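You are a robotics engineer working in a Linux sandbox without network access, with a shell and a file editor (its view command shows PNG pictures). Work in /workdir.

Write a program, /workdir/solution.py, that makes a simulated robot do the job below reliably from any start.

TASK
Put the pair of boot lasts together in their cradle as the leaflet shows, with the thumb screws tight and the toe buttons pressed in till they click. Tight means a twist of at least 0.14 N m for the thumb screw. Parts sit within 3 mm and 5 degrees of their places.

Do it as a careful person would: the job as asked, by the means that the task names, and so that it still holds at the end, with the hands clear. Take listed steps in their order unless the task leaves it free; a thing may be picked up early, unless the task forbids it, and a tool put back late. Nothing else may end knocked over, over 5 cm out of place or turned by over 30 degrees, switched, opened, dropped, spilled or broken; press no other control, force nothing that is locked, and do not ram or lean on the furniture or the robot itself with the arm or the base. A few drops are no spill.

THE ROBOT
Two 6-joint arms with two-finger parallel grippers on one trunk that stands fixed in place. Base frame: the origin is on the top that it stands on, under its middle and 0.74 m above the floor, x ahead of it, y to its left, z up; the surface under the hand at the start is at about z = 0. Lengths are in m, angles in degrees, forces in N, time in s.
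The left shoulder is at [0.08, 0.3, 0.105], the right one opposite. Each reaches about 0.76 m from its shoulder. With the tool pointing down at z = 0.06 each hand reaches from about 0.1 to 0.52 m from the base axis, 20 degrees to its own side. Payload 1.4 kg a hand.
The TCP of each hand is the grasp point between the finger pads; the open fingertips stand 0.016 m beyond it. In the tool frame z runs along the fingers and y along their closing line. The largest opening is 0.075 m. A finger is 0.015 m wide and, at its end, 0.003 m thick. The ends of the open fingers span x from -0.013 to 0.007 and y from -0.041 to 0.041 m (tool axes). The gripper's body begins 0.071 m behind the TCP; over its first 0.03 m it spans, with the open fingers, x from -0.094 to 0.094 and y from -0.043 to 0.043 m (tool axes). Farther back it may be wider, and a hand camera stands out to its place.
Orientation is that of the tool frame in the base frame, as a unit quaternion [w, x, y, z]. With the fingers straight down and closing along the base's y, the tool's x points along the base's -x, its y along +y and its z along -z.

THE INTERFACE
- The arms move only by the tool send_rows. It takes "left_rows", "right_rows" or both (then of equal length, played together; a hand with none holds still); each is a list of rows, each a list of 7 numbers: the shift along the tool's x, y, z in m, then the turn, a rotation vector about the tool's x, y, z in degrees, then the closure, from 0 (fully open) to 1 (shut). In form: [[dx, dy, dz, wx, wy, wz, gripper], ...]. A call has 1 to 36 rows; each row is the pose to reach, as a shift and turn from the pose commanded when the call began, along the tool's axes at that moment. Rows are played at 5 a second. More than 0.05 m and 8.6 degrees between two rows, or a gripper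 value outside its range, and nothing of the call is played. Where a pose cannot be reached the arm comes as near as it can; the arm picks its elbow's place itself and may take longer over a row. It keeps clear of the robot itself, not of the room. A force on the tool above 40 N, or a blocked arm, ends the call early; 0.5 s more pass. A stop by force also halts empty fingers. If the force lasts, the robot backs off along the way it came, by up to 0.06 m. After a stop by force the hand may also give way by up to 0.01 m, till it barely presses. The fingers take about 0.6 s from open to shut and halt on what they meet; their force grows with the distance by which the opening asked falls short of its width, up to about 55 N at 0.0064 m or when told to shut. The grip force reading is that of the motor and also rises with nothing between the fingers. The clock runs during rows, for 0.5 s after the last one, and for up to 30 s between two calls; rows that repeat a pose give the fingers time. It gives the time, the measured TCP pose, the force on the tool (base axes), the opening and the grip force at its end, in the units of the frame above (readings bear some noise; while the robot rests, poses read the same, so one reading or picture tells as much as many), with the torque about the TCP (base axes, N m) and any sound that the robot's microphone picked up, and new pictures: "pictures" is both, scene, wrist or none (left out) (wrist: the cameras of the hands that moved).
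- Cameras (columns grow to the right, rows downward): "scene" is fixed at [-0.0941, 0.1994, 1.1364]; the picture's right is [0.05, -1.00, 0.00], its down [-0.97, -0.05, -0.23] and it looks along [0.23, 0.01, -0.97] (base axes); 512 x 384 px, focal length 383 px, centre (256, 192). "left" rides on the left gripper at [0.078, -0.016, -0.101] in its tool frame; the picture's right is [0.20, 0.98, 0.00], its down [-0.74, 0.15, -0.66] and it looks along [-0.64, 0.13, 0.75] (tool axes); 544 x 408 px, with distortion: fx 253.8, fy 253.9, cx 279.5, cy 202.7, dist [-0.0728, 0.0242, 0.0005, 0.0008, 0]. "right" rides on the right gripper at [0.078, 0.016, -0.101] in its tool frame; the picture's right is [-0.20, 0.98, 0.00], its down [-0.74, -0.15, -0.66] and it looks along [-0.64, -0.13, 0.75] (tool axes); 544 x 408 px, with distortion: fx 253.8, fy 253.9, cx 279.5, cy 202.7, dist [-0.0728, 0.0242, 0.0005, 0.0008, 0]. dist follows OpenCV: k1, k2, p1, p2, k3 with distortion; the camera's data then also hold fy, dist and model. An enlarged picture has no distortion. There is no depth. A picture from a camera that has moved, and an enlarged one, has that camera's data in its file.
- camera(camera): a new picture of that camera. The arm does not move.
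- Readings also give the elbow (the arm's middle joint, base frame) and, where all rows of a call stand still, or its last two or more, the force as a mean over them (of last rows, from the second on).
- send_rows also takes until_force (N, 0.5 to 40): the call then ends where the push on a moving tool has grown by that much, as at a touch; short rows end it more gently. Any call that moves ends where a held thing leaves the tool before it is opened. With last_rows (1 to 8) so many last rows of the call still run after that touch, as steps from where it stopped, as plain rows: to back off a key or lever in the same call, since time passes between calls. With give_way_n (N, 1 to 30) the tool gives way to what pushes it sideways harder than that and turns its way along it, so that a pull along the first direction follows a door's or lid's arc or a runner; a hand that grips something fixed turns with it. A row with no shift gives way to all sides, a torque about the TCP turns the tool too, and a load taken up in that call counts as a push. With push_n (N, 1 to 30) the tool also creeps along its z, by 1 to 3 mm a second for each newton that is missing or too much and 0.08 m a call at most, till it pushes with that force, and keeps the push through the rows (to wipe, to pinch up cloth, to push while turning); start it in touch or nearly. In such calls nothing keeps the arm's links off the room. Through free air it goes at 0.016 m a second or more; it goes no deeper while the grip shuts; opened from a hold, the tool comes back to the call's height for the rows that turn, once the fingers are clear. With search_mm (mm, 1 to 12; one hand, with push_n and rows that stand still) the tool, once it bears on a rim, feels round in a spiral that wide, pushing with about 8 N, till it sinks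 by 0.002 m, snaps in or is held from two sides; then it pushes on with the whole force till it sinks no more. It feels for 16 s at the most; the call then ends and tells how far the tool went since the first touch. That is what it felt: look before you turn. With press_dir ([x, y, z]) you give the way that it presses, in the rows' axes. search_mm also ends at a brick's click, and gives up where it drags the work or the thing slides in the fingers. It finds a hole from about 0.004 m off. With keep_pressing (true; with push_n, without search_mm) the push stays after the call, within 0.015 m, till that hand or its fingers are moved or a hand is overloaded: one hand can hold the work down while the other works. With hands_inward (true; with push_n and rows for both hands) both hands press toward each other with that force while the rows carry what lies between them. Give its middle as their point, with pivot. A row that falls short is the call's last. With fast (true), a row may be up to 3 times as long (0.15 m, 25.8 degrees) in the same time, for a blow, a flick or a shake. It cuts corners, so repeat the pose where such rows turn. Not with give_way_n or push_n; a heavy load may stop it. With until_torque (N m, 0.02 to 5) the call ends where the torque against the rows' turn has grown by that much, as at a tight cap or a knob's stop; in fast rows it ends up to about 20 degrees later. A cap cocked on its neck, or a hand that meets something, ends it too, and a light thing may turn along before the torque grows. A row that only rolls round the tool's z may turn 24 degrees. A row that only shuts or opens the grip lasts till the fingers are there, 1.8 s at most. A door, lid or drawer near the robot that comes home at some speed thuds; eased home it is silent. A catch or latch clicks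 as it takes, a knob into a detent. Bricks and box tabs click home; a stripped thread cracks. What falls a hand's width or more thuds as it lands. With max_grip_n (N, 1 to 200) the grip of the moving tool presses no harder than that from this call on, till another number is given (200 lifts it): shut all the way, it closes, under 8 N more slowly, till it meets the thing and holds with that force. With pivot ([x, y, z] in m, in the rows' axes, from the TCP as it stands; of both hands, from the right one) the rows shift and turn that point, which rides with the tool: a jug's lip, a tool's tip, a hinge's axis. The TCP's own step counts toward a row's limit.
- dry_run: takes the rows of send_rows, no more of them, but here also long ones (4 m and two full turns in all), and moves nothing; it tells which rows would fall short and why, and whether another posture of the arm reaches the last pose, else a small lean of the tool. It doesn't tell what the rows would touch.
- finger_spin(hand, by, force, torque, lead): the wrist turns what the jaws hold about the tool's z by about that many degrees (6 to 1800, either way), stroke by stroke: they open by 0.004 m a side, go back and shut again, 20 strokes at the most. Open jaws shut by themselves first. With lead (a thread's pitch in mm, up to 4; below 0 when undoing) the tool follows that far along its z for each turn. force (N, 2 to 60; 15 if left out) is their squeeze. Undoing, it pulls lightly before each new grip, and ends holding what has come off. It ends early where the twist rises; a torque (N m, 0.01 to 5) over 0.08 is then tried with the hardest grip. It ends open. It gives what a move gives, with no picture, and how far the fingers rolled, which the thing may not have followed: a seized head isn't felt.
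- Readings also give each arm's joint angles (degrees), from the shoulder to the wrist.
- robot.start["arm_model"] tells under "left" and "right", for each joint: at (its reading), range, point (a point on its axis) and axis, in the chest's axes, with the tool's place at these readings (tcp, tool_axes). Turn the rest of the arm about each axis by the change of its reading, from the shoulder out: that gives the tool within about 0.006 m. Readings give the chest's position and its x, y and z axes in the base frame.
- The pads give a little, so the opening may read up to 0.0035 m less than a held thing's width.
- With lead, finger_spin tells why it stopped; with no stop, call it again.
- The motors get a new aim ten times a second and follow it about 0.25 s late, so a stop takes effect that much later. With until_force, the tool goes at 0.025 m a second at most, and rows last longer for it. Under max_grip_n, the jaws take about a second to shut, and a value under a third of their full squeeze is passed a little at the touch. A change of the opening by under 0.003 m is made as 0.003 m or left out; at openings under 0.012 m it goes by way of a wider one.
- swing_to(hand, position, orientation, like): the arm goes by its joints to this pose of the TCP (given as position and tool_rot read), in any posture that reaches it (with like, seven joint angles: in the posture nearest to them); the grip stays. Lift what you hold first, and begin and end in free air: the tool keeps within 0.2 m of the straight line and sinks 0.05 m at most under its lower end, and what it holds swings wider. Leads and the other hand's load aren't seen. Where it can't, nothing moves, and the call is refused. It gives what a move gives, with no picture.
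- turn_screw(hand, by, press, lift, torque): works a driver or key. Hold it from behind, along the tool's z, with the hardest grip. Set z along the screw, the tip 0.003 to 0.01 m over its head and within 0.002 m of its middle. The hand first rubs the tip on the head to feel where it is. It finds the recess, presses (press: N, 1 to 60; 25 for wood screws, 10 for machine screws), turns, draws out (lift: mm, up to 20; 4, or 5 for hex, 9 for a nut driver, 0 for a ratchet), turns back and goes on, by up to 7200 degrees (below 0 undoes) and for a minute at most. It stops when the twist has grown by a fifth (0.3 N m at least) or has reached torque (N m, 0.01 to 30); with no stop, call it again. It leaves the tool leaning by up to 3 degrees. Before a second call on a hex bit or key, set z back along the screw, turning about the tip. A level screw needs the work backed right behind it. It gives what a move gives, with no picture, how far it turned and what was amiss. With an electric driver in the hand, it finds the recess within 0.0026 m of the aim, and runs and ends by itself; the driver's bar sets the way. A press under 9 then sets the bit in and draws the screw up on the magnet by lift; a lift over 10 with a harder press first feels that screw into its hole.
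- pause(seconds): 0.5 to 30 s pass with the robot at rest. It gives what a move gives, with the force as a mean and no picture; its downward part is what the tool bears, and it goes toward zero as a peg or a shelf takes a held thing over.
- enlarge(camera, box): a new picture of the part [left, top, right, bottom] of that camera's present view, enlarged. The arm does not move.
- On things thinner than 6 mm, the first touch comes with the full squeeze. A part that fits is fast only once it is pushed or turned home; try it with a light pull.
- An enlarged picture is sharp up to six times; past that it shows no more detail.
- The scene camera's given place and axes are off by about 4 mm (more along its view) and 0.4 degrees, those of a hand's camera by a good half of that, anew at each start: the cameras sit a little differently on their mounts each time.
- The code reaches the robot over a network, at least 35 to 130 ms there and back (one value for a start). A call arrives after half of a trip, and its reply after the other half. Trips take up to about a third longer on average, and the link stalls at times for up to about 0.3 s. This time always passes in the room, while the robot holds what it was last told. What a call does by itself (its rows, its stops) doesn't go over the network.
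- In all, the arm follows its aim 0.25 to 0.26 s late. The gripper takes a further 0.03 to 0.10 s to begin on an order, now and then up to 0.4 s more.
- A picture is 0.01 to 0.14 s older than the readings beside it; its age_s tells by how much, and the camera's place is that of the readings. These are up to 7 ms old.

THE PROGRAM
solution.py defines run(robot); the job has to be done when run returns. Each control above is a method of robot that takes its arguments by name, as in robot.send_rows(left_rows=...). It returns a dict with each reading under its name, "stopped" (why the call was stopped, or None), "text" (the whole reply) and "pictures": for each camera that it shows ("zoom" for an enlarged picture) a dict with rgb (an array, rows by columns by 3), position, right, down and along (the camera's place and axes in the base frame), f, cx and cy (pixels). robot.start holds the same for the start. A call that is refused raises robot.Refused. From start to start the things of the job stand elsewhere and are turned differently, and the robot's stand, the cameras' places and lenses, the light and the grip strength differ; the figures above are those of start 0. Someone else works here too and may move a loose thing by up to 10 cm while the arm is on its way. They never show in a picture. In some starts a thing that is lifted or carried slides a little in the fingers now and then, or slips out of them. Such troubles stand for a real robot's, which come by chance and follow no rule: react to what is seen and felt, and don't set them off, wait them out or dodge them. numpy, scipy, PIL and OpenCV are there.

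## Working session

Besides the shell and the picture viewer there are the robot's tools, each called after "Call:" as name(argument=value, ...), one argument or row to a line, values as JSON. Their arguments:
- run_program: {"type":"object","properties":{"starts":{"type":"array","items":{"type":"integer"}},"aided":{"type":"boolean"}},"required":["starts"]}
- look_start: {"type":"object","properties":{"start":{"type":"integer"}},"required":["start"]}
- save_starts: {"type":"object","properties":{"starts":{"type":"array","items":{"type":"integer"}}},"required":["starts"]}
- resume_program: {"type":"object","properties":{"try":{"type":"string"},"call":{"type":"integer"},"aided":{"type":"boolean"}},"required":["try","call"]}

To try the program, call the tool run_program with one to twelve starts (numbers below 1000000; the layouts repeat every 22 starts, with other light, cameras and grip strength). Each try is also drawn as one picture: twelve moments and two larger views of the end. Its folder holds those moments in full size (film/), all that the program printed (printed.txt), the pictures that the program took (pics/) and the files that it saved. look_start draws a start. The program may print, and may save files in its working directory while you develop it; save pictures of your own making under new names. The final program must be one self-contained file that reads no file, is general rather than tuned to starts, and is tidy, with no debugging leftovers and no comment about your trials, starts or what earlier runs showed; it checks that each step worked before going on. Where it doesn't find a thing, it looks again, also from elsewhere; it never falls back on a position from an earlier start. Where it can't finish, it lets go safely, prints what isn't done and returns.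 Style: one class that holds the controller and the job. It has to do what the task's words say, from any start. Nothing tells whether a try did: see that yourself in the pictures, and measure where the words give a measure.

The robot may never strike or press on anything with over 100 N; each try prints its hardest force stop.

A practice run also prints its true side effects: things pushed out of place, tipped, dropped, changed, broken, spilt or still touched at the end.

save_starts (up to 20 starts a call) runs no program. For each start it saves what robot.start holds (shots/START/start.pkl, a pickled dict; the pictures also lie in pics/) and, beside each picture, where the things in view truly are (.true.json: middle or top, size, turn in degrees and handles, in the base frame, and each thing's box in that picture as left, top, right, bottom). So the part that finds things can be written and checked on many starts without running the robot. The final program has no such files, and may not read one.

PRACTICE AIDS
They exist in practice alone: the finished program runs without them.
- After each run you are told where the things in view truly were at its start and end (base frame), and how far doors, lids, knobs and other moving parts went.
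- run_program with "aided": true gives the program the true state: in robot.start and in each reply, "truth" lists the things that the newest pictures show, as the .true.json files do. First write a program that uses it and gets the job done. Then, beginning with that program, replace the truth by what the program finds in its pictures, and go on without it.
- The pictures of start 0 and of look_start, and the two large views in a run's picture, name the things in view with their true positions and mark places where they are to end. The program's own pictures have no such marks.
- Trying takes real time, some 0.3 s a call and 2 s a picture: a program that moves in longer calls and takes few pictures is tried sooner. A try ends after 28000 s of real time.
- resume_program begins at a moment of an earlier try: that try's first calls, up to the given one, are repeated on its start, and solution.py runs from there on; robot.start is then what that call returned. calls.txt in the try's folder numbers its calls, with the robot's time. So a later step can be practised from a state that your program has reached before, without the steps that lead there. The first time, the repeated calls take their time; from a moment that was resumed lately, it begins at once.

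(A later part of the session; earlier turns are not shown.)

```bash
cd /workdir; cat src/f_search.py
```

```text
    # ------------------------------------------------------------------------------- looking

    def photograph(self, source):
        """A new picture; it also tells more of how the table's colour looks to this camera."""
        view = self.view_of(source, self.robot.camera(camera=source.name)['pictures'][source.name])
        places = CELLS[8:68:2, 20:158:2].reshape(-1, 3)
        places = places[(seen_at(view, view.open, places) > 0) & (self.support(places) == 0)]
        if len(places) > 50 and len(source.samples) < 12:
            samples = sample(shades(view), project(view, apply(inverse(view.camera), places))[None])[0]
            source.samples.append(samples[(norm(samples[:, :2] - [0.06, -0.18]) < 0.16) & (samples[:, 2] > 4)])
            samples = np.concatenate(source.samples + [source.table[None]])
            source.table = np.median(samples, 0)
            for width in (0.06, 0.04, 0.03):
                source.table = np.exp(-(norm((samples - source.table)[:, :2]) / width) ** 2) @ np.c_[
                    samples, np.ones(len(samples))]
                source.table = source.table[:3] / source.table[3]
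        return view

    def zoom(self, view, points):
        """An enlarged picture round these points of the room, or None if it would show no more than the view."""
        pixels = project(view, apply(inverse(view.camera), points))
        pixels = pixels[in_picture(view, pixels, 0)]
        if len(pixels) == 0:
            return None
        low, high = pixels.min(0), pixels.max(0)
        half = view.size / 2 * max(1 / 5, np.max((high - low + 24) / view.size))
        if half[0] > 0.4 * view.size[0]:
            return None
        middle = np.clip((low + high) / 2, half, view.size - half)
        box = np.r_[np.ceil(middle - half), np.floor(middle + half)].astype(int).tolist()
        reply = self.robot.enlarge(camera=view.source.name, box=box)
        return self.view_of(view.source, reply['pictures']['zoom'])

    def showing(self, view, thing, place):
        """Shares of a thing's telling surface that show its own colour and the ground's; zeros if it is hidden."""
        points = thing.shape.points
        if thing.kind == 'screw' or thing.kind == 'thimble' and (view.camera @ place)[2, 2] > 0.5:
            points = points[points[:, 2] > (-5 if thing.kind == 'screw' else 3.5) * MM]
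        points = apply(place, points[::1 + len(points) // 250])
        shown = in_picture(view, project(view, points)) & ~hidden(points, self.blockers(view, thing, place))
        if shown.mean() < (0.1 if thing.kind not in PROFILES else 0.3):
            return 0, 0
        points = apply(view.camera, points[shown])
        own = tint(view, 'grey' if thing.kind == 'thimble' else thing.colour)
        return seen_at(view, own, points).mean(), seen_at(view, ground(view), points).mean()

    def least_share(self, view):
        """How much of an outline has to match: more while the camera's aim is in doubt."""
        return 0.4 if self.aim_doubt(view) < 1.5 else 0.55

    def convincing(self, view, thing, fit):
        if fit is None or fit.share < self.least_share(view) or fit.matched.sum() < 14:
            return False
        own, bare = self.showing(view, thing, fit.place)
        return bare < 0.5 or own > 0.2 if thing.kind == 'thimble' else own > 0.5 or thing.kind == 'cradle'

    def track(self, view, things):
        """Follow things in a view, the largest first, and give up those that have left their place."""
        seen = []
        for thing in sorted(things, key=lambda thing: -len(thing.shape.points)):
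            fit = self.measure(view, thing)
            if self.convincing(view, thing, fit):
                self.absorb(view, thing, fit)
                seen.append(thing.name)
            elif fit and thing.holder is None and (thing.kind in BLOCKS or thing.kind in PROFILES and not thing.seated):
                if self.aim_doubt(view) < 1 and self.showing(view, thing, self.expect(view, thing)[0])[1] > 0.7:
                    self.lose(thing)
        return seen

    def register(self, view):
        """Fit the cradle and the blocks in it, or else round it, as one thing: this finds an aim that is far off."""
        blocks, edges = [part for part in self.known() if part.kind in BLOCKS and part.holder is None], []
        seated = [part for part in blocks if part.seated]
        for thing in [self.cradle] + (seated or blocks) if blocks and view.source is not self.scene else []:
            place, local = self.expect(view, thing)[0], inverse(self.cradle.pose) @ thing.pose
            points, directions = outline(view, thing, place, self.blockers(view, thing, place))
            edges += list(zip(apply(local, points), directions @ local[:3, :3].T))
        if len(edges) < 200:
            return
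        work = Record(kind='work', colour='work', edges=np.array(edges))
        place, effect = self.expect(view, self.cradle)
        doubt, best = effect @ self.doubt @ effect.T, None
        for lengths, angles in ((1, 0.3), (4, 1.2), (8, 2.5)):
            fit = fit_edges(view, work, place, 1.5 * doubt + spread(lengths, angles), None)
            if fit and (best is None or fit.share > best.share + 0.05):
                best = fit
            if best and best.share > GOOD_SHARE or view.camera[2, 3] < 0.4 * norm(place[:3, 3]):
                break
        if best and best.share > self.least_share(view):
            miss, looseness = to_twist(best.place @ inverse(place)), spread(0.8, 0.2) if seated else spread(3, 0.7)
            surprise = miss @ np.linalg.solve(doubt + looseness, miss)
            slot = view.source.slot[OFFSET]
            self.doubt[slot, slot] += np.clip(surprise / 15 - 1, 0, 10) * 0.1
            (surprise > 15 or best.share < 0.55) and self.log('reg', lengths, best.share, surprise, to_twist(inverse(place) @ best.place) / np.r_[[MM] * 3, [DEGREE] * 3])
            self.absorb(view, self.cradle, best, looseness)

    def observe(self, source):
        """Take a picture, follow what is known in it and seek what is not."""
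        view = self.photograph(source)
        self.register(view)
        view.seen = self.track(view, self.known())
        source.sightings += bool(view.seen)
        self.views = self.views[-20:] + [view]
        self.unmapped.append(view)
        if self.cradle.pose is None:
            self.seek_cradle(view)
        elif source is not self.scene:
            self.seek_blocks()
            self.seek_small_parts(view)
            self.tick_off(view)
        self.map_room()
        return view

    # ------------------------------------------------------------------------------- the map of the table

    def support(self, places):
        """Height of the table or the cradle under these places."""
        if self.cradle.pose is None:
            return np.zeros(places.shape[:-1])
        return cradle_heights(apply(inverse(self.cradle.pose), places))

    def map_room(self):
        """Room is clear where a well-aimed picture shows the ground through it, and where known things lie.

        The wall on the left stands where the pictures, the steep ones above all, no longer show table.
        """
        aimed = [self.cradle.pose is not None and self.aim_doubt(view) < 0.9 for view in self.unmapped]
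        for view in [view for view, good in zip(self.unmapped, aimed) if good]:
            fixed = view.source is self.scene
            plate = silhouette(view, apply(inverse(view.camera) @ self.cradle.pose, self.cradle.shape.triangles))
            bare = cv2.medianBlur(np.maximum(tint(view, 'table'), ground(view) & cv2.dilate(plate, np.ones((7, 7)))), 3)
            bare = cv2.erode(bare & view.open, np.ones((7, 7) if fixed else (3, 3)))
            points = layers(ROOM_LEVELS)
            seen, distances = seen_at(view, bare, points) > 0.5, norm(points - view.camera[:3, 3])
            self.clear |= seen & (fixed | (distances < 0.65))
            votes = (3 * seen[0] - seen_at(view, view.open, points[0])) * view.camera[2, 3] / distances[0] ** 2
            self.table_votes += np.sum(votes * (fixed | (distances[0] < 0.65)) * (np.abs(CELLS[..., 0] - 0.22) < 0.24), 0)
            slope = np.linspace(0.03, 0.09, 7)[:, None, None] * [1, 0, LEAFLET_SLOPE] + CELLS[0] * [0, 1, 0]
            self.no_leaflet |= seen_at(view, bare, slope + [self.far + 0.015, 0, 0]).mean(0) > 0.55
        self.unmapped = [view for view, good in zip(self.unmapped, aimed) if not good][-8:]
        for thing in self.known():
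            if thing.holder is None:
                self.clear |= footprint(apply(thing.pose, thing.shape.points))
        self.wall = CELLS[0, self.table_votes > 12, 1].max(initial=0.4) + CELL / 2
        self.clutter = None

    def leaflet_columns(self):
        possible = ~self.no_leaflet & (CELLS[0, :, 1] < self.wall)
        return cv2.morphologyEx(np.uint8(possible), cv2.MORPH_OPEN, np.ones((19, 1)))[:, 0] > 0

    def under_leaflets(self):
        return (CELLS[..., 0] > self.far + 0.02) & self.leaflet_columns() & self.no_leaflet.any()

    def clutter_points(self):
        """Points on what may stand about besides the parts: small things, the sloping leaflets, the back wall."""
        if self.clutter is None:
            filled = np.logical_and.accumulate(~self.clear)
            inner = np.stack([cv2.erode(layer.astype(np.uint8), np.ones((3, 3))) > 0 for layer in filled])
            inner &= np.r_[filled[1:], filled[:1] & False]
            slopes = grid(np.arange(0, 0.2, 0.008), CELLS[0, self.leaflet_columns(), 1])
            self.clutter = np.r_[layers(ROOM_LEVELS + 4 * MM - self.daring)[filled & ~inner],
                                 np.c_[slopes + [self.far, 0], slopes[:, 0] * LEAFLET_SLOPE],
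                                 grid([self.far + 0.28], CELLS[0, ::3, 1], np.arange(0, 0.5, 0.024))]
        return self.clutter

    # ------------------------------------------------------------------------------- finding things

    def seek_cradle(self, view):
        """The cradle is the large brown rectangle before the robot."""
        points = layers([PLATE_TOP * MM])
        evidence = seen_at(view, tint(view, 'brown') & view.open, points)
        evidence -= seen_at(view, tint(view, 'table') & view.open, points)
        evidence *= (points[..., 0] > -0.03) & (points[..., 0] < 0.6)
        places = grid(np.arange(-0.176, 0.18, CELL), np.arange(-0.144, 0.15, CELL), [0])
        inside = np.all(np.abs(places[:, :2]) < PLATE * MM, 1)
        score, place = next(best_matches(np.float32(evidence), np.where(inside, 1, -0.4) / inside.sum(), places,
                                         range(-24, 25, 3)))[0]
        if score < 0.3:
            return
        doubt = self.aim_doubt(view)
        self.put(self.cradle, place, (10 + 5 * doubt, 10 + 5 * doubt, 0.3), (0.05, 0.05, 3 + doubt))
        if self.track(view, [self.cradle]) or view.source is self.scene:
            self.far = apply(self.cradle.pose, self.cradle.shape.sparse)[:, 0].max()
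        else:
            self.cradle.pose = None

    def missing(self, kinds):
        return [part for part in self.parts if part.pose is None and part.kind in kinds]

    def seek_blocks(self):
        """Match the missing blocks to the room that looks green from every side, and check them by their edges."""
        views = [view for view in self.views if self.missing(BLOCKS) and view.source is not self.scene
                 and self.aim_doubt(view) < 1.5]
        if not views:
            return
        points = layers(BLOCK_LEVELS)
        green, other = np.zeros((2, *points.shape[:-1]), np.float32)
        for view in views:
            covered = [apply(inverse(view.camera) @ self.world_pose(part), part.shape.triangles)
                       for part in self.known() if part.kind in BLOCKS]
            view.usable = view.open & ~silhouette(view, np.concatenate(covered + [np.zeros((0, 3, 3))]))
            view.unexplained = cv2.morphologyEx(np.uint8(tint(view, 'green') & view.usable > 128) * 255, cv2.MORPH_OPEN,
                                                np.ones((5, 5)))
            weight = ramp(norm(points - view.camera[:3, 3]), 0.8, 0.3)
            green += weight * seen_at(view, tint(view, 'green') & view.usable, points)
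            other += weight * seen_at(view, (ground(view) | tint(view, 'pale')) & view.usable, points)
        evidence = (green - 2 * other) / (green + 2 * other + 0.2)
        for part in self.known():
            if part.kind in BLOCKS and part.holder is None:
                evidence[:, footprint(apply(part.pose, part.shape.points))] = -0.5
        for part in self.missing(BLOCKS):
            if part.last_seen is not None and self.seek_fallen(part, views, green - 2 * other):
                return self.seek_blocks()
        for kind, pair in ((kind, self.pair(kind)) for kind in BLOCKS if self.missing([kind])):
            for matches in best_matches(evidence, *block_template(self.missing([kind])[0].shape), range(0, 360, 10)):
                matches = [place for score, place in matches if score > max(0.4, 0.75 * matches[0][0])
                           and self.support(apply(place, pair[0].shape.sparse)).mean() < MM]
                if matches and self.check_block(pair, matches, views):
                    return self.seek_blocks()

    def seek_fallen(self, part, views, greenness):
        """A block that was dropped may lie anyhow: try where the newest view and others show green, and its seat."""
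        points = layers(BLOCK_LEVELS)
        greenness = np.stack([cv2.blur(layer, (4, 4)) for layer in greenness]) * ~self.under_leaflets()
        greenness *= ramp(norm(points - part.last_seen), 0.8, 0.2) * seen_at(views[-1], views[-1].unexplained, points)
        for _ in range(3):
            spot = points.reshape(-1, 3)[greenness.argmax()]
            if greenness.max() > 0.8 and self.check_fallen(part, views, self.outlined(part, views, spot), 4, 0.6):
                return True
            greenness[norm(points[..., :2] - spot[:2]) < 0.08] = 0
        perches = self.seat(part) @ shift(0, 0, 7 * MM) @ turn(Y, -12)
        perches = perches @ from_twist(self.random.normal(size=(4, 6)) * [0.008, 0.008, 0.002, 0.05, 0.05, 0.2])
        near = part.kind == 'instep' and norm((self.seat(part)[:3, 3] - part.last_seen)[:2]) < 0.15
        return near and self.check_fallen(part, views, perches, 7, 0.68)

    def outlined(self, part, views, spot):
        """A few poses, all unlike, in which a block has the outlines that a patch of green shows in several views."""
        planes, places = [[(0, 0, -1, -self.support(spot[None])[0], 1)] * 3], []
        for view in sorted(views, key=lambda view: norm(view.camera[:3, 3] - spot)):
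            patches = np.uint8(cv2.connectedComponents(view.unexplained)[1])
            met = np.round(255 * seen_at(view, patches, spot + grid(*[[-0.015, 0, 0.015]] * 3)))
            patch = np.isin(patches, met[met > 0])
            if len(planes) < 7 and np.sqrt(patch.sum()) * norm(view.camera[:3, 3] - spot) / view.focal > 0.02:
                planes.append(tangent_planes(view, patch, cv2.erode(view.usable, np.ones((13, 13)), borderValue=0)))
        self.log('fallen?', spot, len(planes) - 1)
        for place in fit_planes(part.shape, np.concatenate(planes), self.random) if len(planes) > 2 else []:
            if all(norm(rotation_vector(inverse(place) @ old)) > 20 * DEGREE for old in places):
                places.append(place)
        return places[:4]

    def check_fallen(self, part, views, places, slack, needed):
        """Fit a block near each place in the two views that show most of it; keep the best fit if it convinces."""
        outcomes = []
        for place in places:
            points = apply(place, 0.85 * part.shape.sparse)
            merit = [seen_at(view, view.usable // 4 + view.open // 2, points).mean() ** 3
                     / norm(view.camera[:3, 3] - place[:3, 3]) for view in views]
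            best = [views[i] for i in np.argsort(merit)[-2:]]
            fits = [self.try_at(view, part, place, slack, 1.25 * slack) for view in best]
            if len(fits) == 2 and all(self.convincing(view, part, fit) for view, fit in zip(best, fits)):
                first, second = (apply(view.camera @ fit.place, part.shape.sparse) for view, fit in zip(best, fits))
                self.log('   ', np.array([fit.share for fit in fits]), -place[2, :3], place[:3, 3] / MM, norm(first - second).max() / MM)
                outcomes.append((np.mean([fit.share for fit in fits]) - 6 * norm(first - second).max(), best[1], fits[1]))
        share, view, fit = max(outcomes, key=lambda outcome: outcome[0], default=[0] * 3)
        if share > needed:
            self.put(part, view.camera @ fit.place, (10, 10, 5), 5)
            self.absorb(view, part, fit)
        return share > needed

    def pair(self, kind):
        return [part for part in self.parts if part.kind == kind]

    def check_block(self, pair, matches, views):
        """Fit both mirror forms at the best matches, in the views that show most; keep the one that convinces."""
        tried, outcomes = [], []
        for place in matches:
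            if len(tried) == 5 or any(norm(rotation_vector(inverse(place) @ old)) < 25 * DEGREE for old in tried):
                continue
            tried.append(place)
            points = apply(place, 0.85 * pair[0].shape.sparse)
            shown = np.array([seen_at(view, tint(view, 'green') & view.open, points).mean() for view in views])
            merit = ramp(shown, 0.45, 0.85) / [norm(view.camera[:3, 3] - place[:3, 3]) for view in views]
            best = [views[i] for i in np.argsort(-merit)[:2] if merit[i] > max(1, 0.6 * merit.max())]
            for part in pair if any(view is late for view in best for late in views[-2:]) else []:
                fits = [self.try_at(view, part, place, (5, 5, 0.3), (0.2, 0.2, 7)) for view in best]
                shares = [fit.share if self.convincing(view, part, fit) else 0 for view, fit in zip(best, fits)]
                if max(shares) > 0:
                    chosen = int(np.argmax(shares))
                    outcomes.append((np.mean(shares), part, best[chosen], fits[chosen]))
        outcomes.sort(key=lambda outcome: -outcome[0])
        if not outcomes:
            return False
        self.log(pair[0].kind, [(o[1].name[0], round(float(o[0]), 2)) for o in outcomes])
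        share, part, view, fit = outcomes[0]
        if share < (0.55 if part.last_seen is None else 0.65) or part.holder or part.seated or any(
                rival is not part and other > share - 0.12 for other, rival, *_ in outcomes):
            return False
        if part.pose is not None:
            part.pose = None
            return False
        self.put(part, level(view.camera @ fit.place, 0), (10, 10, 0.2), (0.1, 0.1, 5))
        self.absorb(view, part, fit)
        return True

    def seek_small_parts(self, view):
        """Enlarge each patch that may be a missing small part, and try the part there in each way it can rest."""
        for part in {part.colour: part for part in self.missing(PROFILES) if self.aim_doubt(view) < 1.5}.values():
            for clue in CLUES[part.kind][:1 + self.surveyed]:
                patches = np.uint8(tint(view, clue.tint or part.colour) > 128)
                _, _, stats, middles = cv2.connectedComponentsWithStats(patches)
                for pixel, area in zip(middles[1:], stats[1:, 4]):
                    wanted = [other for other in self.missing(PROFILES) if other.colour == part.colour]
                    spot = at_height(view, pixel, (clue.rests[0][1] + 3) * MM)
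                    distance = norm(spot - view.camera[:3, 3])
                    if (wanted and 0.3 < area * (distance / MM / view.focal) ** 2 / clue.area < 3.3 and distance < 0.55
                            and self.promising(view, part, clue, spot)):
                        close = self.zoom(view, spot + grid(*[[-1, 1]] * 2, [0]) * 1.1 * norm(part.shape.points).max())
                        if not self.check_small_part(close or view, wanted[0], clue, spot):
                            self.dismissed.append((clue, part.colour, spot, distance))

    def promising(self, view, part, clue, spot):
        """Whether a patch is worth a closer look: its surroundings fit, and it is neither known nor dismissed."""
        core, rim, around = (spot + circle(0, 0, 0, size) * MM for size in (2, 8, 16 + clue.area // 300 * 6))
        if seen_at(view, view.open, around).mean() < 0.85 or seen_at(view, ground(view), around).mean() < 0.25:
            return False
        if clue.tint == 'hollow':
            dark, bright = (seen_at(view, view.rgb[..., 1], ring) for ring in (core, rim))
            if np.percentile(dark, 85) > 0.6 * np.percentile(bright, 15) or seen_at(
                    view, tint(view, 'green'), rim).mean() > 0.4:
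                return False
        distance = norm(spot - view.camera[:3, 3])
        tries = sum(1 if distance < 0.75 * far else 1.5 for old, colour, there, far in self.dismissed
                    if old is clue and colour == part.colour and norm(there - spot) < 0.015)
        return tries < 3 and not any(other.colour == part.colour and norm(
            apply(self.world_pose(other), other.shape.sparse)[:, :2] - spot[:2]).min() < 0.012 for other in self.known())

    def resting(self, part, clue, view, pixel):
        """Poses in which a small part may rest with its telling patch on a pixel."""
        for tilt, height in clue.rests:
            spot = at_height(view, pixel, height * MM)
            spot = at_height(view, pixel, height * MM + self.support(spot[None])[0])
            for yaw in range(0, 360, 24) if 0 < tilt < 180 else [0]:
                place = shift(*spot) @ turn(Z, yaw) @ turn(Y, tilt) @ shift(0, 0, clue.rise * MM)
                if part.kind != 'button' and 0 < tilt < 180:
                    length = part.shape.points[:, 2].min() + 0.003
                    head, tip = self.support(apply(place, np.array([[0, 0, 0], [0, 0, length]])))
                    place = place @ turn(Y, (head - tip) / length / DEGREE)
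                yield place

    def proven(self, clue, fit):
        """Whether a fit holds also in the places that tell a small part from things like it."""
        heights = fit.points[:, 2] / MM
        tests = {'hollow': [(heights > 3.5, 0.55)], 'grey': [(heights > -4.5, 0.48), (heights < -7, 0.55)],
                 None: [(heights < -7, 0.35)]}[clue.tint]
        return all(fit.matched[where].sum() >= share * where.sum() for where, share in tests)

    def check_small_part(self, view, part, clue, spot):
        pixel = project(view, apply(inverse(view.camera), spot[None]))[0]
        tried = [(self.try_at(view, part, place, (clue.slack, clue.slack, 2.5), (2, 2, 9)), place)
                 for place in self.resting(part, clue, view, pixel)]
        tried = [(fit, place) for fit, place in tried if self.convincing(view, part, fit) and self.proven(clue, fit)]
        fit, place = max(tried, key=lambda pair: (pair[0].matched - 0.3).sum(), default=(None, None))
        self.log(part.name, clue.tint, spot, fit and round(fit.share, 2), len(tried))
        if fit is None or fit.share < 0.48:
            return False
        even = np.ptp(self.support(apply(place, part.shape.points))) == 0 and place[2, 3] < 0.055
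        self.put(part, place, (15, 15, 0.5 if even else 3), (1, 1, 30) if even else (6, 6, 30))
        self.absorb(view, part, fit)
        return True

    def log(self, *items):
        pass

    # ------------------------------------------------------------------------------- where to look from

    def lookouts(self, arm, room, around=None):
        """Random free postures of an arm with closed fingers; near a place in the room if one is given."""
        q = self.random.uniform([-150, -35, 25, 15, 40, -110], [150, 60, 150, 84, 140, 110], (20000, 6))
        q = q[self.within_limits(arm, q) > 3]
        tools = self.tool(arm, q)
        cameras = tools @ self.mount(arm)
        keep = (cameras[:, 2, 2] < -0.35) & (tools[:, 2, 3] > room.floor + 0.04) & (tools[:, 1, 3] < self.wall)
        if around is not None:
            seen = apply(inverse(cameras), around[None])[:, 0]
            keep &= (seen[:, 2] > 0.7 * norm(seen)) & (seen[:, 1] < 0)
            keep &= norm(seen) <= np.sort(norm(seen[keep]))[:900].max(initial=0)
        q = q[keep][:1500]
        return q[self.gaps(arm, q, room, self.carried(arm, 0.0)).min(1) > 0.025][:500]

    def sight(self, arm, postures, points):
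        """Pixels to the millimetre at which each posture's camera would show each point; 0 where it would not."""
        cameras = self.tool(arm, postures) @ self.mount(arm)
        seen = apply(inverse(cameras), points).astype(np.float32)
        depth = np.maximum(seen[..., 2], 0.02)
        across, down = seen[..., 0] / depth, seen[..., 1] / depth
        shown = (np.abs(across) < 0.9) & (down > -0.68) & (down < np.minimum(0.35, 1.2 * np.abs(across) - 0.3))
        spheres = [(0.06, 0.3 * side, z, 0.045) for side in (1, -1) for z in (0.03, 0.1)]
        spheres += [(-0.27 * z, 0, z, 0.045) for z in (0.03, 0.1, 0.17)]
        spheres += [(*centre, radius) for thing in self.known() if thing.kind in BLOCKS and thing.holder is None
                    for centre, radius in zip(apply(thing.pose, BULK[thing.kind][:, :3]), BULK[thing.kind][:, 3])]
        spheres = np.array(spheres)
        spheres = spheres[np.max(norm(spheres[:, None, :3] - points), 1) > 1.3 * spheres[:, 3]]
        own, radii = self.arm_spheres(arm, postures, np.zeros((0, 4)))
        centres = apply(inverse(cameras), np.concatenate([np.tile(spheres[:, :3], (len(own), 1, 1)), own[:, :3]], 1))
        distance, rays = norm(seen), unit(seen)
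        for centre, radius in zip(np.moveaxis(centres.astype(np.float32), 1, 0), np.r_[spheres[:, 3], radii]):
            along = (rays @ centre[..., None])[..., 0]
            shown &= (along < 0) | (along > distance) | (np.sum(centre ** 2, -1)[:, None] - along ** 2 > radius ** 2)
        steepness = np.clip((cameras[:, None, 2, 3] - points[:, 2]) / distance, 0, 1)
        return shown * 0.254 / distance * np.sqrt(steepness)

    def tick_off(self, view):
        """Places need less searching once a picture has shown them, above all if it showed them bare."""
        shown = ramp(self.sight(view.source, self.true_posture(view.source)[None], PLACES)[0], 0.25, 0.7)
        bare = seen_at(view, cv2.erode(ground(view) & view.open, np.ones((9, 9))), PLACES)
        self.unsearched *= 1 - shown * (0.4 + 0.55 * bare) * (self.aim_doubt(view) < 1.5)

    def scan(self, arm, places, needs, count, enough=lambda: False, around=None):
        """Look at places from up to so many sides, each time from where most of the present needs are met."""
        used = []
        while len(used) < count and not enough():
            self.set_opening(arm, 0.0)
            room = self.room(arm, floor=SAFE_HEIGHT if self.missing(BLOCKS) else 0.05)
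            postures, weights = self.lookouts(arm, room, around), needs()
            wanted = np.flatnonzero(weights > 0.3 * np.quantile(weights, 0.97) * self.random.random(len(weights)))
            if len(wanted) == 0 or len(postures) == 0:
                return
            wanted = self.random.permutation(wanted)[:500]
            gains = ramp(self.sight(arm, postures, places[wanted]), 0.25, 0.75) @ weights[wanted]
            cameras = self.tool(arm, postures) @ self.mount(arm)
            for camera in used:
                gains *= ramp(norm(cameras[:, :3, 3] - camera[:3, 3]) + 0.2 * norm(cameras[:, :3, 2] - camera[:3, 2]),
                              0.04, 0.2)
            order = np.argsort(-gains / (1.5 + np.abs(postures - arm.q) @ JOINT_LEVERS))[:4]
            if gains[order[0]] < 0.03 * weights[wanted].sum() or not any(
                    self.travel(arm, postures[i], room) for i in order):
                return
            used.append(self.observe(arm).camera)

    def employ(self, arm):
        """Get an arm ready to work: the other one is parked, and this one has seen enough to know how it stands."""
        self.park(self.other(arm))
        self.busy = arm
        marks = np.concatenate([apply(thing.pose, thing.shape.sparse[::4]) for thing in self.known()
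                                if thing.holder is None])
        self.scan(arm, marks, lambda: np.ones(len(marks)), 5, lambda: arm.sightings >= 2)

    def find_cradle(self):
        self.observe(self.scene)
        ahead = (np.abs(PLACES[:, :2] - [0.3, 0]) < [0.15, 0.5]).all(1)
        for arm in self.arms:
            self.scan(arm, PLACES, lambda: 1.0 * ahead, 8, lambda: self.cradle.pose is not None)
            self.park(arm)
        return self.cradle.pose is not None

    def search(self, likely, enough, rounds=3):
        """Search the table with either arm till enough is found; likely weighs the places."""
        def needs():
            taken = footprint(np.concatenate([apply(thing.pose, thing.shape.points) for thing in self.known()
                                              if thing.kind in BLOCKS] + [CELLS[0, :1]]))
            taken |= self.under_leaflets()
            return self.unsearched * likely * ~taken[cells_under(PLACES)] * (PLACES[:, 1] < self.wall + 0.06)

        for _ in range(rounds):
            for arm in sorted(self.arms, key=lambda arm: -arm.side * (likely @ PLACES[:, 1])):
                if enough():
                    return
                self.employ(arm)
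                self.scan(arm, PLACES, needs, 12, enough)
            if not enough():
                self.unsearched, likely = np.sqrt(self.unsearched) + 0.1, likely + 0.05
```

```bash
cd /workdir; cat src/i_job.py src/g_plan.py src/c_wgrasp.py
```

```text
    # ------------------------------------------------------------------------------- the job

    def find(self, part):
        """Search for a missing part, first round where it was last seen."""
        distances = norm(PLACES[:, :2] - (self.cradle.pose[:3, 3] if part.last_seen is None else part.last_seen)[:2])
        self.unsearched = np.maximum(self.unsearched, ramp(distances, 0.2, 0.12) * (part.last_seen is not None))
        self.dismissed = []
        likely = ramp(distances, 0.65, 0.45) if part.last_seen is None else 0.02 + ramp(distances, 0.2, 0.1)
        self.search(likely, lambda: part.pose is not None)
        return part.pose is not None

    def look_round(self, part):
        """Look from close by at whatever seems to hem a part in."""
        spot = part.pose[:3, 3].copy()
        near = norm(CELLS[..., :2] - spot[:2]) < 0.13
        arm = min(self.arms, key=lambda arm: norm(shoulder(arm.side) - spot) + 0.1 * (arm is not self.busy))
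        self.employ(arm)
        self.scan(arm, layers(ROOM_LEVELS)[:, near].reshape(-1, 3), lambda: 0.02 + ~self.clear[:, near].ravel(), 4,
                  around=spot)

    def next_move(self, part, aside):
        """Plan a move. If none is good, look closer, and then allow for the map making small things too tall."""
        self.clutter, self.daring = None, 0.0
        move = self.plan(part, aside)
        if move is None or move.cost > 14:
            self.look_round(part)
            for self.daring in DARING:
                self.clutter = None
                move = self.plan(part, aside) if part.pose is not None else None
                if move and move.cost < HOPELESS:
                    break
        if move and (move.arm is not self.busy or move.arm.sightings < 2):
            self.employ(move.arm)
            move = self.plan(part, aside) if part.pose is not None else None
        return move

    def carry_out(self, move, part):
        """Make one move with a part: to its seat if that can be done, else to a better place on the table."""
        arm = move.arm
        self.employ(arm)
        source = part.pose
        if source is None or not self.pick(arm, part, move.grasp, move.hold):
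            return
        self.inspect(arm, part)
        self.log('in hand', to_twist(move.grasp @ part.pose) / np.r_[[MM] * 3, [DEGREE] * 3])
        if move.leaving:
            self.set_down(arm, part, move.leaving)
        elif self.insert(arm, part) or part.pose is None and part.kind != 'instep' and norm(
                (part.last_seen - self.seat(part)[:3, 3])[:2]) < 8 * MM:
            self.check_seated(arm, part)
        self.put_away(arm)
        if self.still_held(arm):
            self.set_down(arm, part, Record(places=source[None], rests=source[None], costs=[0]))

    def put_away(self, arm):
        """Set down on clear table whatever a hand still holds."""
        for height in (0, 4, 10):
            for leaving in self.leavings(arm.held) if self.still_held(arm) else []:
                leaving.places = shift(0, 0, height * MM) @ leaving.places
                self.set_down(arm, arm.held, leaving)
                if not self.still_held(arm):
                    return
                arm.barred = []

    def in_the_way(self, part):
        """Whether a small part lies on the cradle, or so near it that the lasts would hem it in."""
        outside = (np.abs(apply(inverse(self.cradle.pose) @ part.pose, part.shape.points)[:, :2]) - PLATE * MM).max(1)
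        if part.kind in BLOCKS or part.seated or outside.min() > 0.06:
            return False
        rooms = [self.room(arm, without=part, parked=True, later=True) for arm in self.arms]
        return outside.min() < 0.005 or all(self.takes(arm, room, part, part.holds[0]).costs.min() > 6
                                            for arm, room in zip(self.arms, rooms))

    def bring(self, part, there, aside=False):
        """Move a part till it is there, finding it again whenever it is lost."""
        patience = 5 if aside else 12
        while not part.holder and (part.pose is not None or self.find(part)):
            if there():
                return True
            move = self.next_move(part, aside) if patience > 0 else None
            self.log('move', part.name, move and (move.arm.name, round(move.cost, 1), move.leaving and round(np.arccos(move.leaving.places[0, 2, 2]) / DEGREE), move.hold.opening, self.daring))
            if move:
                self.carry_out(move, part)
            elif part.pose is not None or patience <= 0:
                break
            patience -= 6 if move and move.cost > HOPELESS else 1
        return False

    def complete(self, part):
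        """Seat a part, after clearing the cradle for it, and fasten it if it is a screw or a button."""
        self.latched = False
        for _ in range(3):
            for arm in self.arms:
                arm.barred = []
                self.put_away(arm)
            if any(arm.held for arm in self.arms):
                return
            for other in self.parts if part.kind in BLOCKS else []:
                if other.pose is not None and self.in_the_way(other):
                    self.bring(other, lambda: not self.in_the_way(other), aside=True)
            for _ in range(3):
                if not part.done and self.bring(part, lambda: part.seated):
                    part.done = {'screw': self.tighten, 'button': self.press}.get(part.kind, bool)(part)
                if not part.seated:
                    break
            if part.done or part.pose is None:
                return

    def begin(self):
        """Raise the arms and look the table over; false if there is no cradle."""
        for arm in self.arms:
            self.wake(arm)
        if not self.find_cradle():
            return False
        self.search(ramp(np.abs(PLACES[:, 1] - self.cradle.pose[1, 3]), 0.65, 0.45),
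                    lambda: not self.missing(COLOURS), 1)
        self.surveyed = True
        return True

    def review(self):
        """Look the work over once more: a last that has left its pocket counts as not done."""
        for side in SIDES.values():
            self.loosen_last(side, (8, 3, 2), 1)
        marks = np.concatenate([apply(self.seat(part), part.shape.sparse[:12]) for part in self.parts])
        self.scan(self.busy, marks, lambda: np.ones(len(marks)), 3)
        for fore in self.pair('fore'):
            self.log('review', fore.name, fore.seated and (fore.pose - self.seat(fore))[:3, 3] / MM)
            if fore.seated and norm((fore.pose - self.seat(fore))[:3, 3]) > 6 * MM:
                fore.seated = fore.done = False

    def assemble(self):
        """Go through the leaflet's steps; a part waits till the blocks under it are in."""
        for index, part in enumerate(self.parts):
            under = [other for other in self.parts[:index] if other.side == part.side and other.kind in BLOCKS]
            if not part.done and all(other.done for other in under):
                try:
                    self.complete(part)
                except self.robot.Refused:
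                    self.resync(self.busy)
                self.log('DONE' if part.done else 'FAILED', part.name)

    def finish(self):
        """Let go of anything that is still held, as low as it will go, and take the hands clear."""
        for arm in self.arms:
            self.put_away(arm)
            if self.still_held(arm):
                height = apply(self.world_pose(arm.held), arm.held.shape.points)[:, 2].min()
                self.steer(arm, shift(0, 0, -height) @ self.tool(arm), learn=0, until_force=6)
                self.let_go(arm)
        for arm in self.arms:
            self.park(arm)

    def work(self):
        if self.begin():
            for _ in range(2):
                self.assemble()
            self.review()
        self.finish()
        undone = [f'{part.name} ({"not fastened" if part.seated else "not in place"})'
                  for part in self.parts if not part.done]
        print('Not done: ' + ', '.join(undone) if undone else 'Both lasts are assembled in the cradle.')


def run(robot):
    LastAssembler(robot).work()

    # ------------------------------------------------------------------------------- planning

    def last_frame(self, kind, side):
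        """The frame of a last as its seated block of that kind has it, or else as the cradle has it."""
        for part in self.pair(kind):
            if part.side == side and part.seated:
                return part.pose @ shift(*np.negative(ORIGINS[kind]) * MM)
        return self.cradle.pose @ shift(*np.r_[HEEL_IN_CRADLE, POCKET_FLOOR] * [MM, -side * MM, MM]) @ turn(Z, 180)

    def seat(self, part):
        """Where a part belongs, given how the parts before it lie."""
        handling = HANDLING[part.kind]
        place, mark = (apply(self.last_frame(kind, part.side), np.array([[along * MM, 0, 0]]))[0]
                       for kind, along in (handling.by, handling.toward))
        heading = turn(Z, np.degrees(np.arctan2(place[1] - mark[1], place[0] - mark[0])))
        return shift(*place) @ heading @ shift(*np.subtract(ORIGINS[part.kind], (handling.by[1], 0, 0)) * MM)

    def stance_costs(self, arm, room, tools, hold, exact, rise):
        """How awkward it is to have the tool at each pose, back from it and above it; infinite if it can't be.

        Up to the exact height the tool has to keep its direction; farther off it may lean.
        """
        flat = tools.reshape(-1, 4, 4)
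        spheres = hand_spheres(arm.side, hold.opening * MM)
        needed = np.r_[leeway(spheres) - self.daring / 9, [0.011] * sum(map(len, ARM_SPHERES.values())), 0]
        spare, (slack, guard, roll) = np.where(flat[:, 2, 2] < -0.2, 99.0, -99), np.ones((3, len(flat)))
        for up, back in dict.fromkeys([(0, 0), (exact, 0), (rise, 0), (0, hold.back)]):
            live = np.flatnonzero((spare > 3) & (slack > 0))
            there = shift(0, 0, up * MM) @ flat[live] @ shift(0, 0, -back * MM)
            postures = self.postures(arm, self.leaned(arm, there) if up > exact or back else there)
            spare[live] = np.minimum(spare[live], self.within_limits(arm, postures))
            live, postures = live[spare[live] > 3], postures[spare[live] > 3]
            gaps = self.gaps(arm, postures, room, spheres) - needed
            roll[live] = np.maximum(roll[live], np.abs(postures[:, 4] - 90))
            slack[live], guard[live] = np.minimum(slack[live], gaps.min(1)), np.minimum(guard[live], gaps[:, -1])
        costs = 1.5 * np.exp(-abs(slack) / 0.003) + 2 * np.exp(-abs(spare - 3) / 5) + 0.6 * (1 + flat[:, 2, 2])
        costs += 4 * ramp(guard, 2.5 * GUARD_DOUBT, 0) + 1.5 * ramp(roll, 35, 70)
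        return np.where((spare > 3) & (slack > 0), costs, np.inf).reshape(tools.shape[:-2])

    def table_costs(self, arm, room, hold, poses, grasps):
        """The cost of taking or leaving a part in each pose with each grasp."""
        return self.stance_costs(arm, room, poses[..., None, :, :] @ grasps, hold, 0, LIFT)

    def seating_costs(self, arm, room, part, grasps):
        """The cost of seating a part in each of its attitudes with each grasp."""
        handling, (attitudes, dislikes) = HANDLING[part.kind], attitudes_of(part)
        low = handling.stages[-1][2] + handling.slack
        tools = (self.seat(part) @ shift(0, 0, low * MM) @ attitudes)[:, None] @ grasps
        costs = self.stance_costs(arm, room, tools, part.holds[0], *(handling.approach[i][2] - low for i in (-1, 0)))
        return costs + dislikes[:, None] + blindness(part, grasps)

    def spare_places(self, part, attitude, rest, dislike):
        """Poses in which a part may be let go on clear table, those in which it will rest, and their costs."""
        free = self.clear[0] & ~footprint(self.standing_points(part))
        free = cv2.distanceTransform(free.astype(np.uint8), cv2.DIST_L2, 3) * CELL
        spots = PLACES[(free[cells_under(PLACES)] > 0.03) & (PLACES[:, 0] < 0.5) & (PLACES[:, 0] > 0.02)]
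        upright = part.kind in PROFILES and rest[2, 2] == 1
        spots = (pose(position=spots)[:, None] @ turn(Z, [0] if upright else np.arange(0, 360, 15))).reshape(-1, 4, 4)
        spots = self.random.permutation(spots)[:8000]
        margins = free[cells_under(apply(spots @ rest, part.shape.sparse))].min(1)
        chosen = np.flatnonzero(margins > 0.015)[:120 if upright else 1200]
        spots, costs = spots[chosen], dislike + 2 * np.exp((0.015 - margins[chosen]) / 0.02)
        costs += 3 * ramp(spots[:, 0, 3], 0.15, 0) + norm((spots - self.world_pose(part))[:, :2, 3])
        return Record(places=spots @ lying(part, attitude, rest), rests=spots @ lying(part, rest, rest), costs=costs,
                      step=15 if upright else 180)

    def leavings(self, part):
        return (self.spare_places(part, turn(axis, tilt), turn(axis, rest), dislike)
                for axis, tilt, rest, dislike in LEAVINGS[part.kind])

    def takes(self, arm, room, part, hold):
        """For each grasp of a hold: the cheapest way to turn it about the part as that lies now, and its cost."""
        spins = spins_of(part, part.pose[None], 15 if hold is part.holds[0] else 5)[0]
        costs = self.table_costs(arm, room, hold, spins, hold.grasps)
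        extra = hold.dislikes + 0.7 * (arm is not self.busy) + 3 * (hold is not part.holds[0])
        return Record(arm=arm, hold=hold, costs=costs.min(0) + extra, extra=extra,
                      grasps=inverse(part.pose) @ spins[costs.argmin(0)] @ hold.grasps)

    def plan(self, part, aside=False):
        """The next move of a part: an arm, a grasp, and a place to set it down, or none if it goes to its seat.

        A part that no grasp can take straight to its seat is set down where one can. Gives None if it can't be had.
        """
        now, later = ({arm.name: self.room(arm, without=part, parked=True, later=when) for arm in self.arms}
                      for when in (False, aside))
        options, moves = [self.takes(arm, now[arm.name], part, part.holds[0]) for arm in self.arms], []
        for option in options:
            option.seating = self.seating_costs(option.arm, later[option.arm.name], part, option.hold.grasps).min(0)
            costs = option.costs + option.seating + np.where(aside, np.inf, 0)
            moves.append(Record(cost=costs.min(), arm=option.arm, hold=option.hold, leaving=None,
                                grasp=option.grasps[costs.argmin()]))
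        others = [self.takes(arm, now[arm.name], part, hold) for arm in self.arms for hold in part.holds[1:]
                  if min(option.costs.min() for option in options) > 4 or min(move.cost for move in moves) > 14]
        for count, leaving in enumerate(self.leavings(part)):
            if min(move.cost for move in moves) > (14 if count else 6):
                moves += self.detours(part, leaving, now, options + others, later, options)
        if min(move.cost for move in moves) > HOPELESS and part.kind in BLOCKS and part.pose[2, 2] < 0.7:
            releases = np.array([lying(part, turn(axis, tilt), np.eye(4)) for axis, tilt, *_ in LEAVINGS[part.kind]])
            for option in options + others:
                merits = steepness(option, releases)
                option.seating = np.where(merits > 0, 10 - 8 * merits, np.inf)
            leaving = self.spare_places(part, *[pose(part.pose[:3, :3])] * 2, 0)
            moves += self.detours(part, leaving, now, options + others, now, options + others)
        move = min(moves, key=lambda move: move.cost)
        return move if np.isfinite(move.cost) else None

    def detours(self, part, leaving, now, firsts, later, seconds):
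        """For each first option the best move that sets a part down, counting in the best second one from there."""
        def usable(option, costs, places):
            merits = steepness(option, spins_of(part, places[:1], leaving.step)[0])
            return sorted(np.flatnonzero((merits > 0) & np.isfinite(costs)), key=lambda i: costs[i] - 2 * merits[i])[:12]

        def through(option, costs, places, rooms):
            arm, hold, cheapest = option.arm, option.hold, usable(option, costs, places)
            table, spins = np.full((len(places), len(costs)), np.inf), spins_of(part, places, leaving.step)
            table[:, cheapest] = self.table_costs(arm, rooms[arm.name], hold, spins, hold.grasps[cheapest]).min(1)
            return table + costs

        firsts = [option for option in firsts if len(leaving.places) and usable(option, option.costs, leaving.places)]
        if not firsts:
            return []
        onward = np.min([through(option, option.seating + option.extra, leaving.rests, later).min(1)
                         for option in seconds], 0)
        moves = []
        for option in sorted(firsts, key=lambda option: option.costs.min())[:6]:
            costs = through(option, option.costs, leaving.places, now)
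            costs += (1 + leaving.costs + np.minimum(onward, HOPELESS))[:, None]
            place, grasp = np.unravel_index(costs.argmin(), costs.shape)
            moves.append(Record(cost=costs.min(), arm=option.arm, hold=option.hold, grasp=option.grasps[grasp],
                                leaving=Record(places=leaving.places[[place]], rests=leaving.rests[[place]], costs=[0])))
        return moves


# ------------------------------------------------------------------------------------------ grasps and fits

# For each kind of part, in millimetres. 'by' and 'toward' name a thing and a distance from the heel: these give the
# seat its place and its heading. 'approach' leads, in the seat's frame, to where the part is aimed, and 'stages'
# lead on to where it is let go; there it may stay 'slack' too high. 'depth' is how far it goes in, 'proud' how
# far it stands out till it is fastened and 'back' where the hand is clear of it.
HANDLING = {
    'fore': Record(by=('cradle', 220), toward=('cradle', 126), approach=((-1.5, 0, 45), (-1.5, 0, 11)),
                   stages=((-1.5, 0, 3), (1.5, 0, -2)), slack=2.5, depth=7, proud=0, back=55),
    'heel': Record(by=('fore', 126), toward=('cradle', 20), approach=((-2.5, 0, 78), (-2.5, 0, 54)),
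                   stages=((-2.5, 0, 44), (1, 0, 42), (0.5, 0, 28), (0.3, 0, 11), (0, 0, -2)), slack=2.5, depth=49,
                   proud=0, back=75),
    'instep': Record(by=('fore', 153), toward=('heel', SCREW_HOLE), approach=((12, 0, 58), (6, 0, 17), (1, 0, 15)),
                     stages=((-1, 0, 13), (-0.5, 0, 5), (0, 0, -2)), slack=2.5, depth=10, proud=0, back=55),
    'screw': Record(by=('instep', SCREW_HOLE), toward=('instep', 0), approach=((0, 0, 80), (0, 0, 57)),
                    stages=((0, 0, 47), (0, 0, 36), (0, 0, 24)), slack=2.5, depth=53, proud=5, back=45),
    'thimble': Record(by=('heel', BORE), toward=('heel', 0), approach=((0, 0, 60), (0, 0, 38)),
                      stages=((0, 0, 28), (0, 0, 19), (0, 0, 10)), slack=2.5, depth=34, proud=0, back=45),
    'button': Record(by=('fore', SOCKET), toward=('fore', 0), approach=((0, 0, 40), (0, 0, 13)),
                     stages=((0, 0, -1.5),), slack=4.5, depth=7, proud=0, back=45)}

# Ways to hold a part: its width between the fingers and their opening, in millimetres. For a turned part also the
# height on its axis where they close. Then by how many degrees the hand is turned over from its usual side.
# Only the first way seats a part; the others fetch it from awkward places or set it upright.
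HOLDS = {'fore': ((26, 42), (26, 35), (26, 42, 0, 180)),
         'heel': ((54, 75), (54, 68), (54, 75, 0, 180), (50, 64, 0, 90)),
         'instep': ((54, 72), (54, 66), (54, 75, 0, 180), (48, 62, 0, 90)),
         'screw': ((22, 34, 0, 0), (22, 27.5, 0, 0), (6, 14, -16, 0), (6, 14, -28, 0)),
         'thimble': ((21, 33, 0, 0), (21, 26.5, 0, 0), (14, 24, -24, 0)),
         'button': ((14, 24, 2, 0), (14, 19.5, 0, 0), (19, 27, -3.5, 90), (19, 27, -3.5, -90))}
LIFT = 45

# Ways to leave a part on the table: an axis, its tilt about it when let go and at rest, and how much that is disliked.
LEAVINGS = {'fore': ((Y, 0, 0, 0), (Y, 40, 0, 2), (Y, 62, 0, 4)),
            'heel': ((Y, 0, 0, 0), (X, 20, 0, 1), (X, -20, 0, 1), (X, 29, 0, 2), (X, -29, 0, 2), (Y, 45, 0, 3), (Y, -45, 0, 3)),
            'instep': ((Y, 0, 0, 0), (Y, 35, 0, 1), (Y, -35, 0, 1), (Y, 55, 0, 2), (X, 40, 0, 1), (X, -40, 0, 1)),
            'screw': ((Y, 82, 82, 0), (Y, 122, 82, 4)), 'thimble': ((Y, 0, 0, 0), (Y, 84, 84, 3), (Y, 122, 84, 5)),
            'button': ((Y, 90, 90, 0), (Y, 0, 0, 3), (Y, 112, 90, 4))}

# Where the blocks are pinched (distance from the heel, height), and where on the pads a turned part is held
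# (tool x and z); each with how much it is disliked.
PINCHES = {'fore': ((117, 19, 0), (117, 27, 0.6), (117, 34, 1.5)), 'heel': ((70, 48, 0), (70, 62, 0.7), (70, 78, 1.5)),
           'instep': ((112, 66, 0), (112, 71, 0.4), (112, 78, 1.2))}
PAD_SPOTS = ((0, 7, 0), (0, 10, 0.3), (1, 12, 0.8), (1.5, 14, 1.5), (4, 14, 3), (-1, 14, 3))


def block_grasps(part, twist):
    """Across a block's flanks or its tenon, from above or from below; by its dowel; or from a side by sole and top."""
    def place(along, across, height):
        return shift(*np.subtract((along, across * part.side, height), ORIGINS[part.kind]) * MM)

    if twist == 90:
        for along, across, heading, tilt in grid((102, 110, 126), (-16, -9, 9, 16), (0, 180), np.arange(-45, 46, 7.5)):
            if along > SLOT and part.kind == 'instep':
                break
            yield (place(along, across, ORIGINS[part.kind][2] + 24.5) @ turn(X, -90 * np.sign(across) * part.side)
                   @ turn(Z, heading) @ DOWN @ turn(Y, tilt) @ shift(0, 0, -8 * MM), abs(across) / 12 + (tilt / 30) ** 2)
        return
    tilts = np.arange(52.5, 300, 7.5) if twist else np.arange(-60, 46, 7.5)
    for along, height, dislike in PINCHES[part.kind]:
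        middle = np.mean([flank(along, side, height - 8)[0, 1] for side in (1, -1)]) * (part.kind != 'fore')
        for heading, tilt, roll in grid((0, 180), tilts, [0] if part.kind == 'fore' or twist else (0, -11, 11)):
            yield (place(along, middle, height) @ turn(Z, heading) @ turn(X, roll) @ DOWN @ turn(Y, tilt)
                   @ shift(0, 0, -8 * MM), dislike + (not twist) * (tilt / 30) ** 2 + (roll / 7) ** 2)
    for heading, tilt in grid(np.arange(0, 360, 15), (-15, 0, 15)) if part.kind == 'fore' and not twist else []:
        yield place(*DOWEL, DECK + 5) @ turn(Z, heading) @ DOWN @ turn(Y, tilt) @ shift(-1.5 * MM, 0, -12.5 * MM), 6


def hold_of(part, width, opening, height=0, twist=0):
    """A way to hold a part, with the tool poses in its frame that keep the open hand clear, and their dislikes."""
    found = block_grasps(part, twist) if part.kind in BLOCKS else [
        (shift(0, 0, height * MM) @ turn(X, twist) @ DOWN @ turn(Y, tilt) @ shift(-x * MM, 0, -z * MM), dislike)
        for tilt in np.arange(-180, 180, 7.5) for x, z, dislike in PAD_SPOTS]
    grasps, dislikes = map(np.array, zip(*found))
    spheres = hand_spheres(0, opening * MM)
    centres = apply(grasps[:, None] @ shift(0, 0, np.arange(0, -0.05, -0.01)), spheres[:, :3])
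    gaps = cKDTree(part.shape.points).query(centres)[0] - spheres[:, 3]
    clear = (gaps - 0.06 * norm(spheres[:, :3] - [0, 0, 0.016]).clip(0, 0.05)).min((1, 2)) > 0
    return Record(width=width, opening=opening, back=HANDLING[part.kind].back, across=twist == 0,
                  grasps=grasps[clear], dislikes=dislikes[clear])


def lying(part, attitude, rest):
    """The pose in which a part with that attitude touches the table, on the spot about which it will tip to rest."""
    foot = part.shape.points[[apply(attitude, part.shape.points)[:, 2].argmin()]]
    return shift(*(apply(rest, foot) * [1, 1, 0] - apply(attitude, foot))[0]) @ attitude


def steepness(option, poses):
    """For each grasp: how steeply the hand can come down on a part in one of these poses; 0 if the table is in the way."""
    spheres, tools = hand_spheres(option.arm.side, option.hold.opening * MM), poses[:, None] @ option.hold.grasps
    heights = apply(tools, spheres[:, :3])[..., 2] - spheres[:, 3] - leeway(spheres)
    return np.max((heights > 0).all(-1) * ramp(tools[..., 2, 2], -0.3, -1), 0)


def spins_of(part, places, step):
    """For each place of a part the poses that it can't be told from, beginning with one whose y is level."""
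    if part.kind in BLOCKS:
        return places[:, None]
    first = np.degrees(np.arctan2(places[:, 2, 1], places[:, 2, 0]))
    return places[:, None] @ turn(Z, first[:, None] + np.arange(0, 360, step))


def attitudes_of(part):
    """How a part may be turned as it goes into its seat, and how much each way is disliked; a button may lean."""
    spins, leans = grid([0] if part.kind in BLOCKS else np.arange(0, 360, 15),
                        (0, -7.5, 7.5) if part.kind == 'button' else [0]).T
    tip = shift(0, 0, part.shape.points[:, 2].min())
    return tip @ turn(Z, spins) @ turn(Y, leans) @ inverse(tip), np.abs(leans) / 6


def blindness(part, grasps):
    """How badly the hand's camera would show where a held screw's tip is, or the tenon under a held heel."""
    if part.kind == 'heel':
        tenon = apply(inverse(grasps @ camera_mount(part.side)), np.array([[85, 0, -10]]) * MM)[:, 0]
        return np.maximum(ramp(np.abs(tenon[:, 1] / tenon[:, 2]), 0.7, 1.5), 1.5 * (grasps[:, 0, 0] < 0))
    sideways = np.degrees(np.arccos(unit(apply(grasps, camera_mount(1)[None, :3, 3])[:, 0])[:, 2]))
    return 4 * (part.kind == 'screw') * (ramp(sideways, 27, 12) + ramp(sideways, 65, 90))
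```

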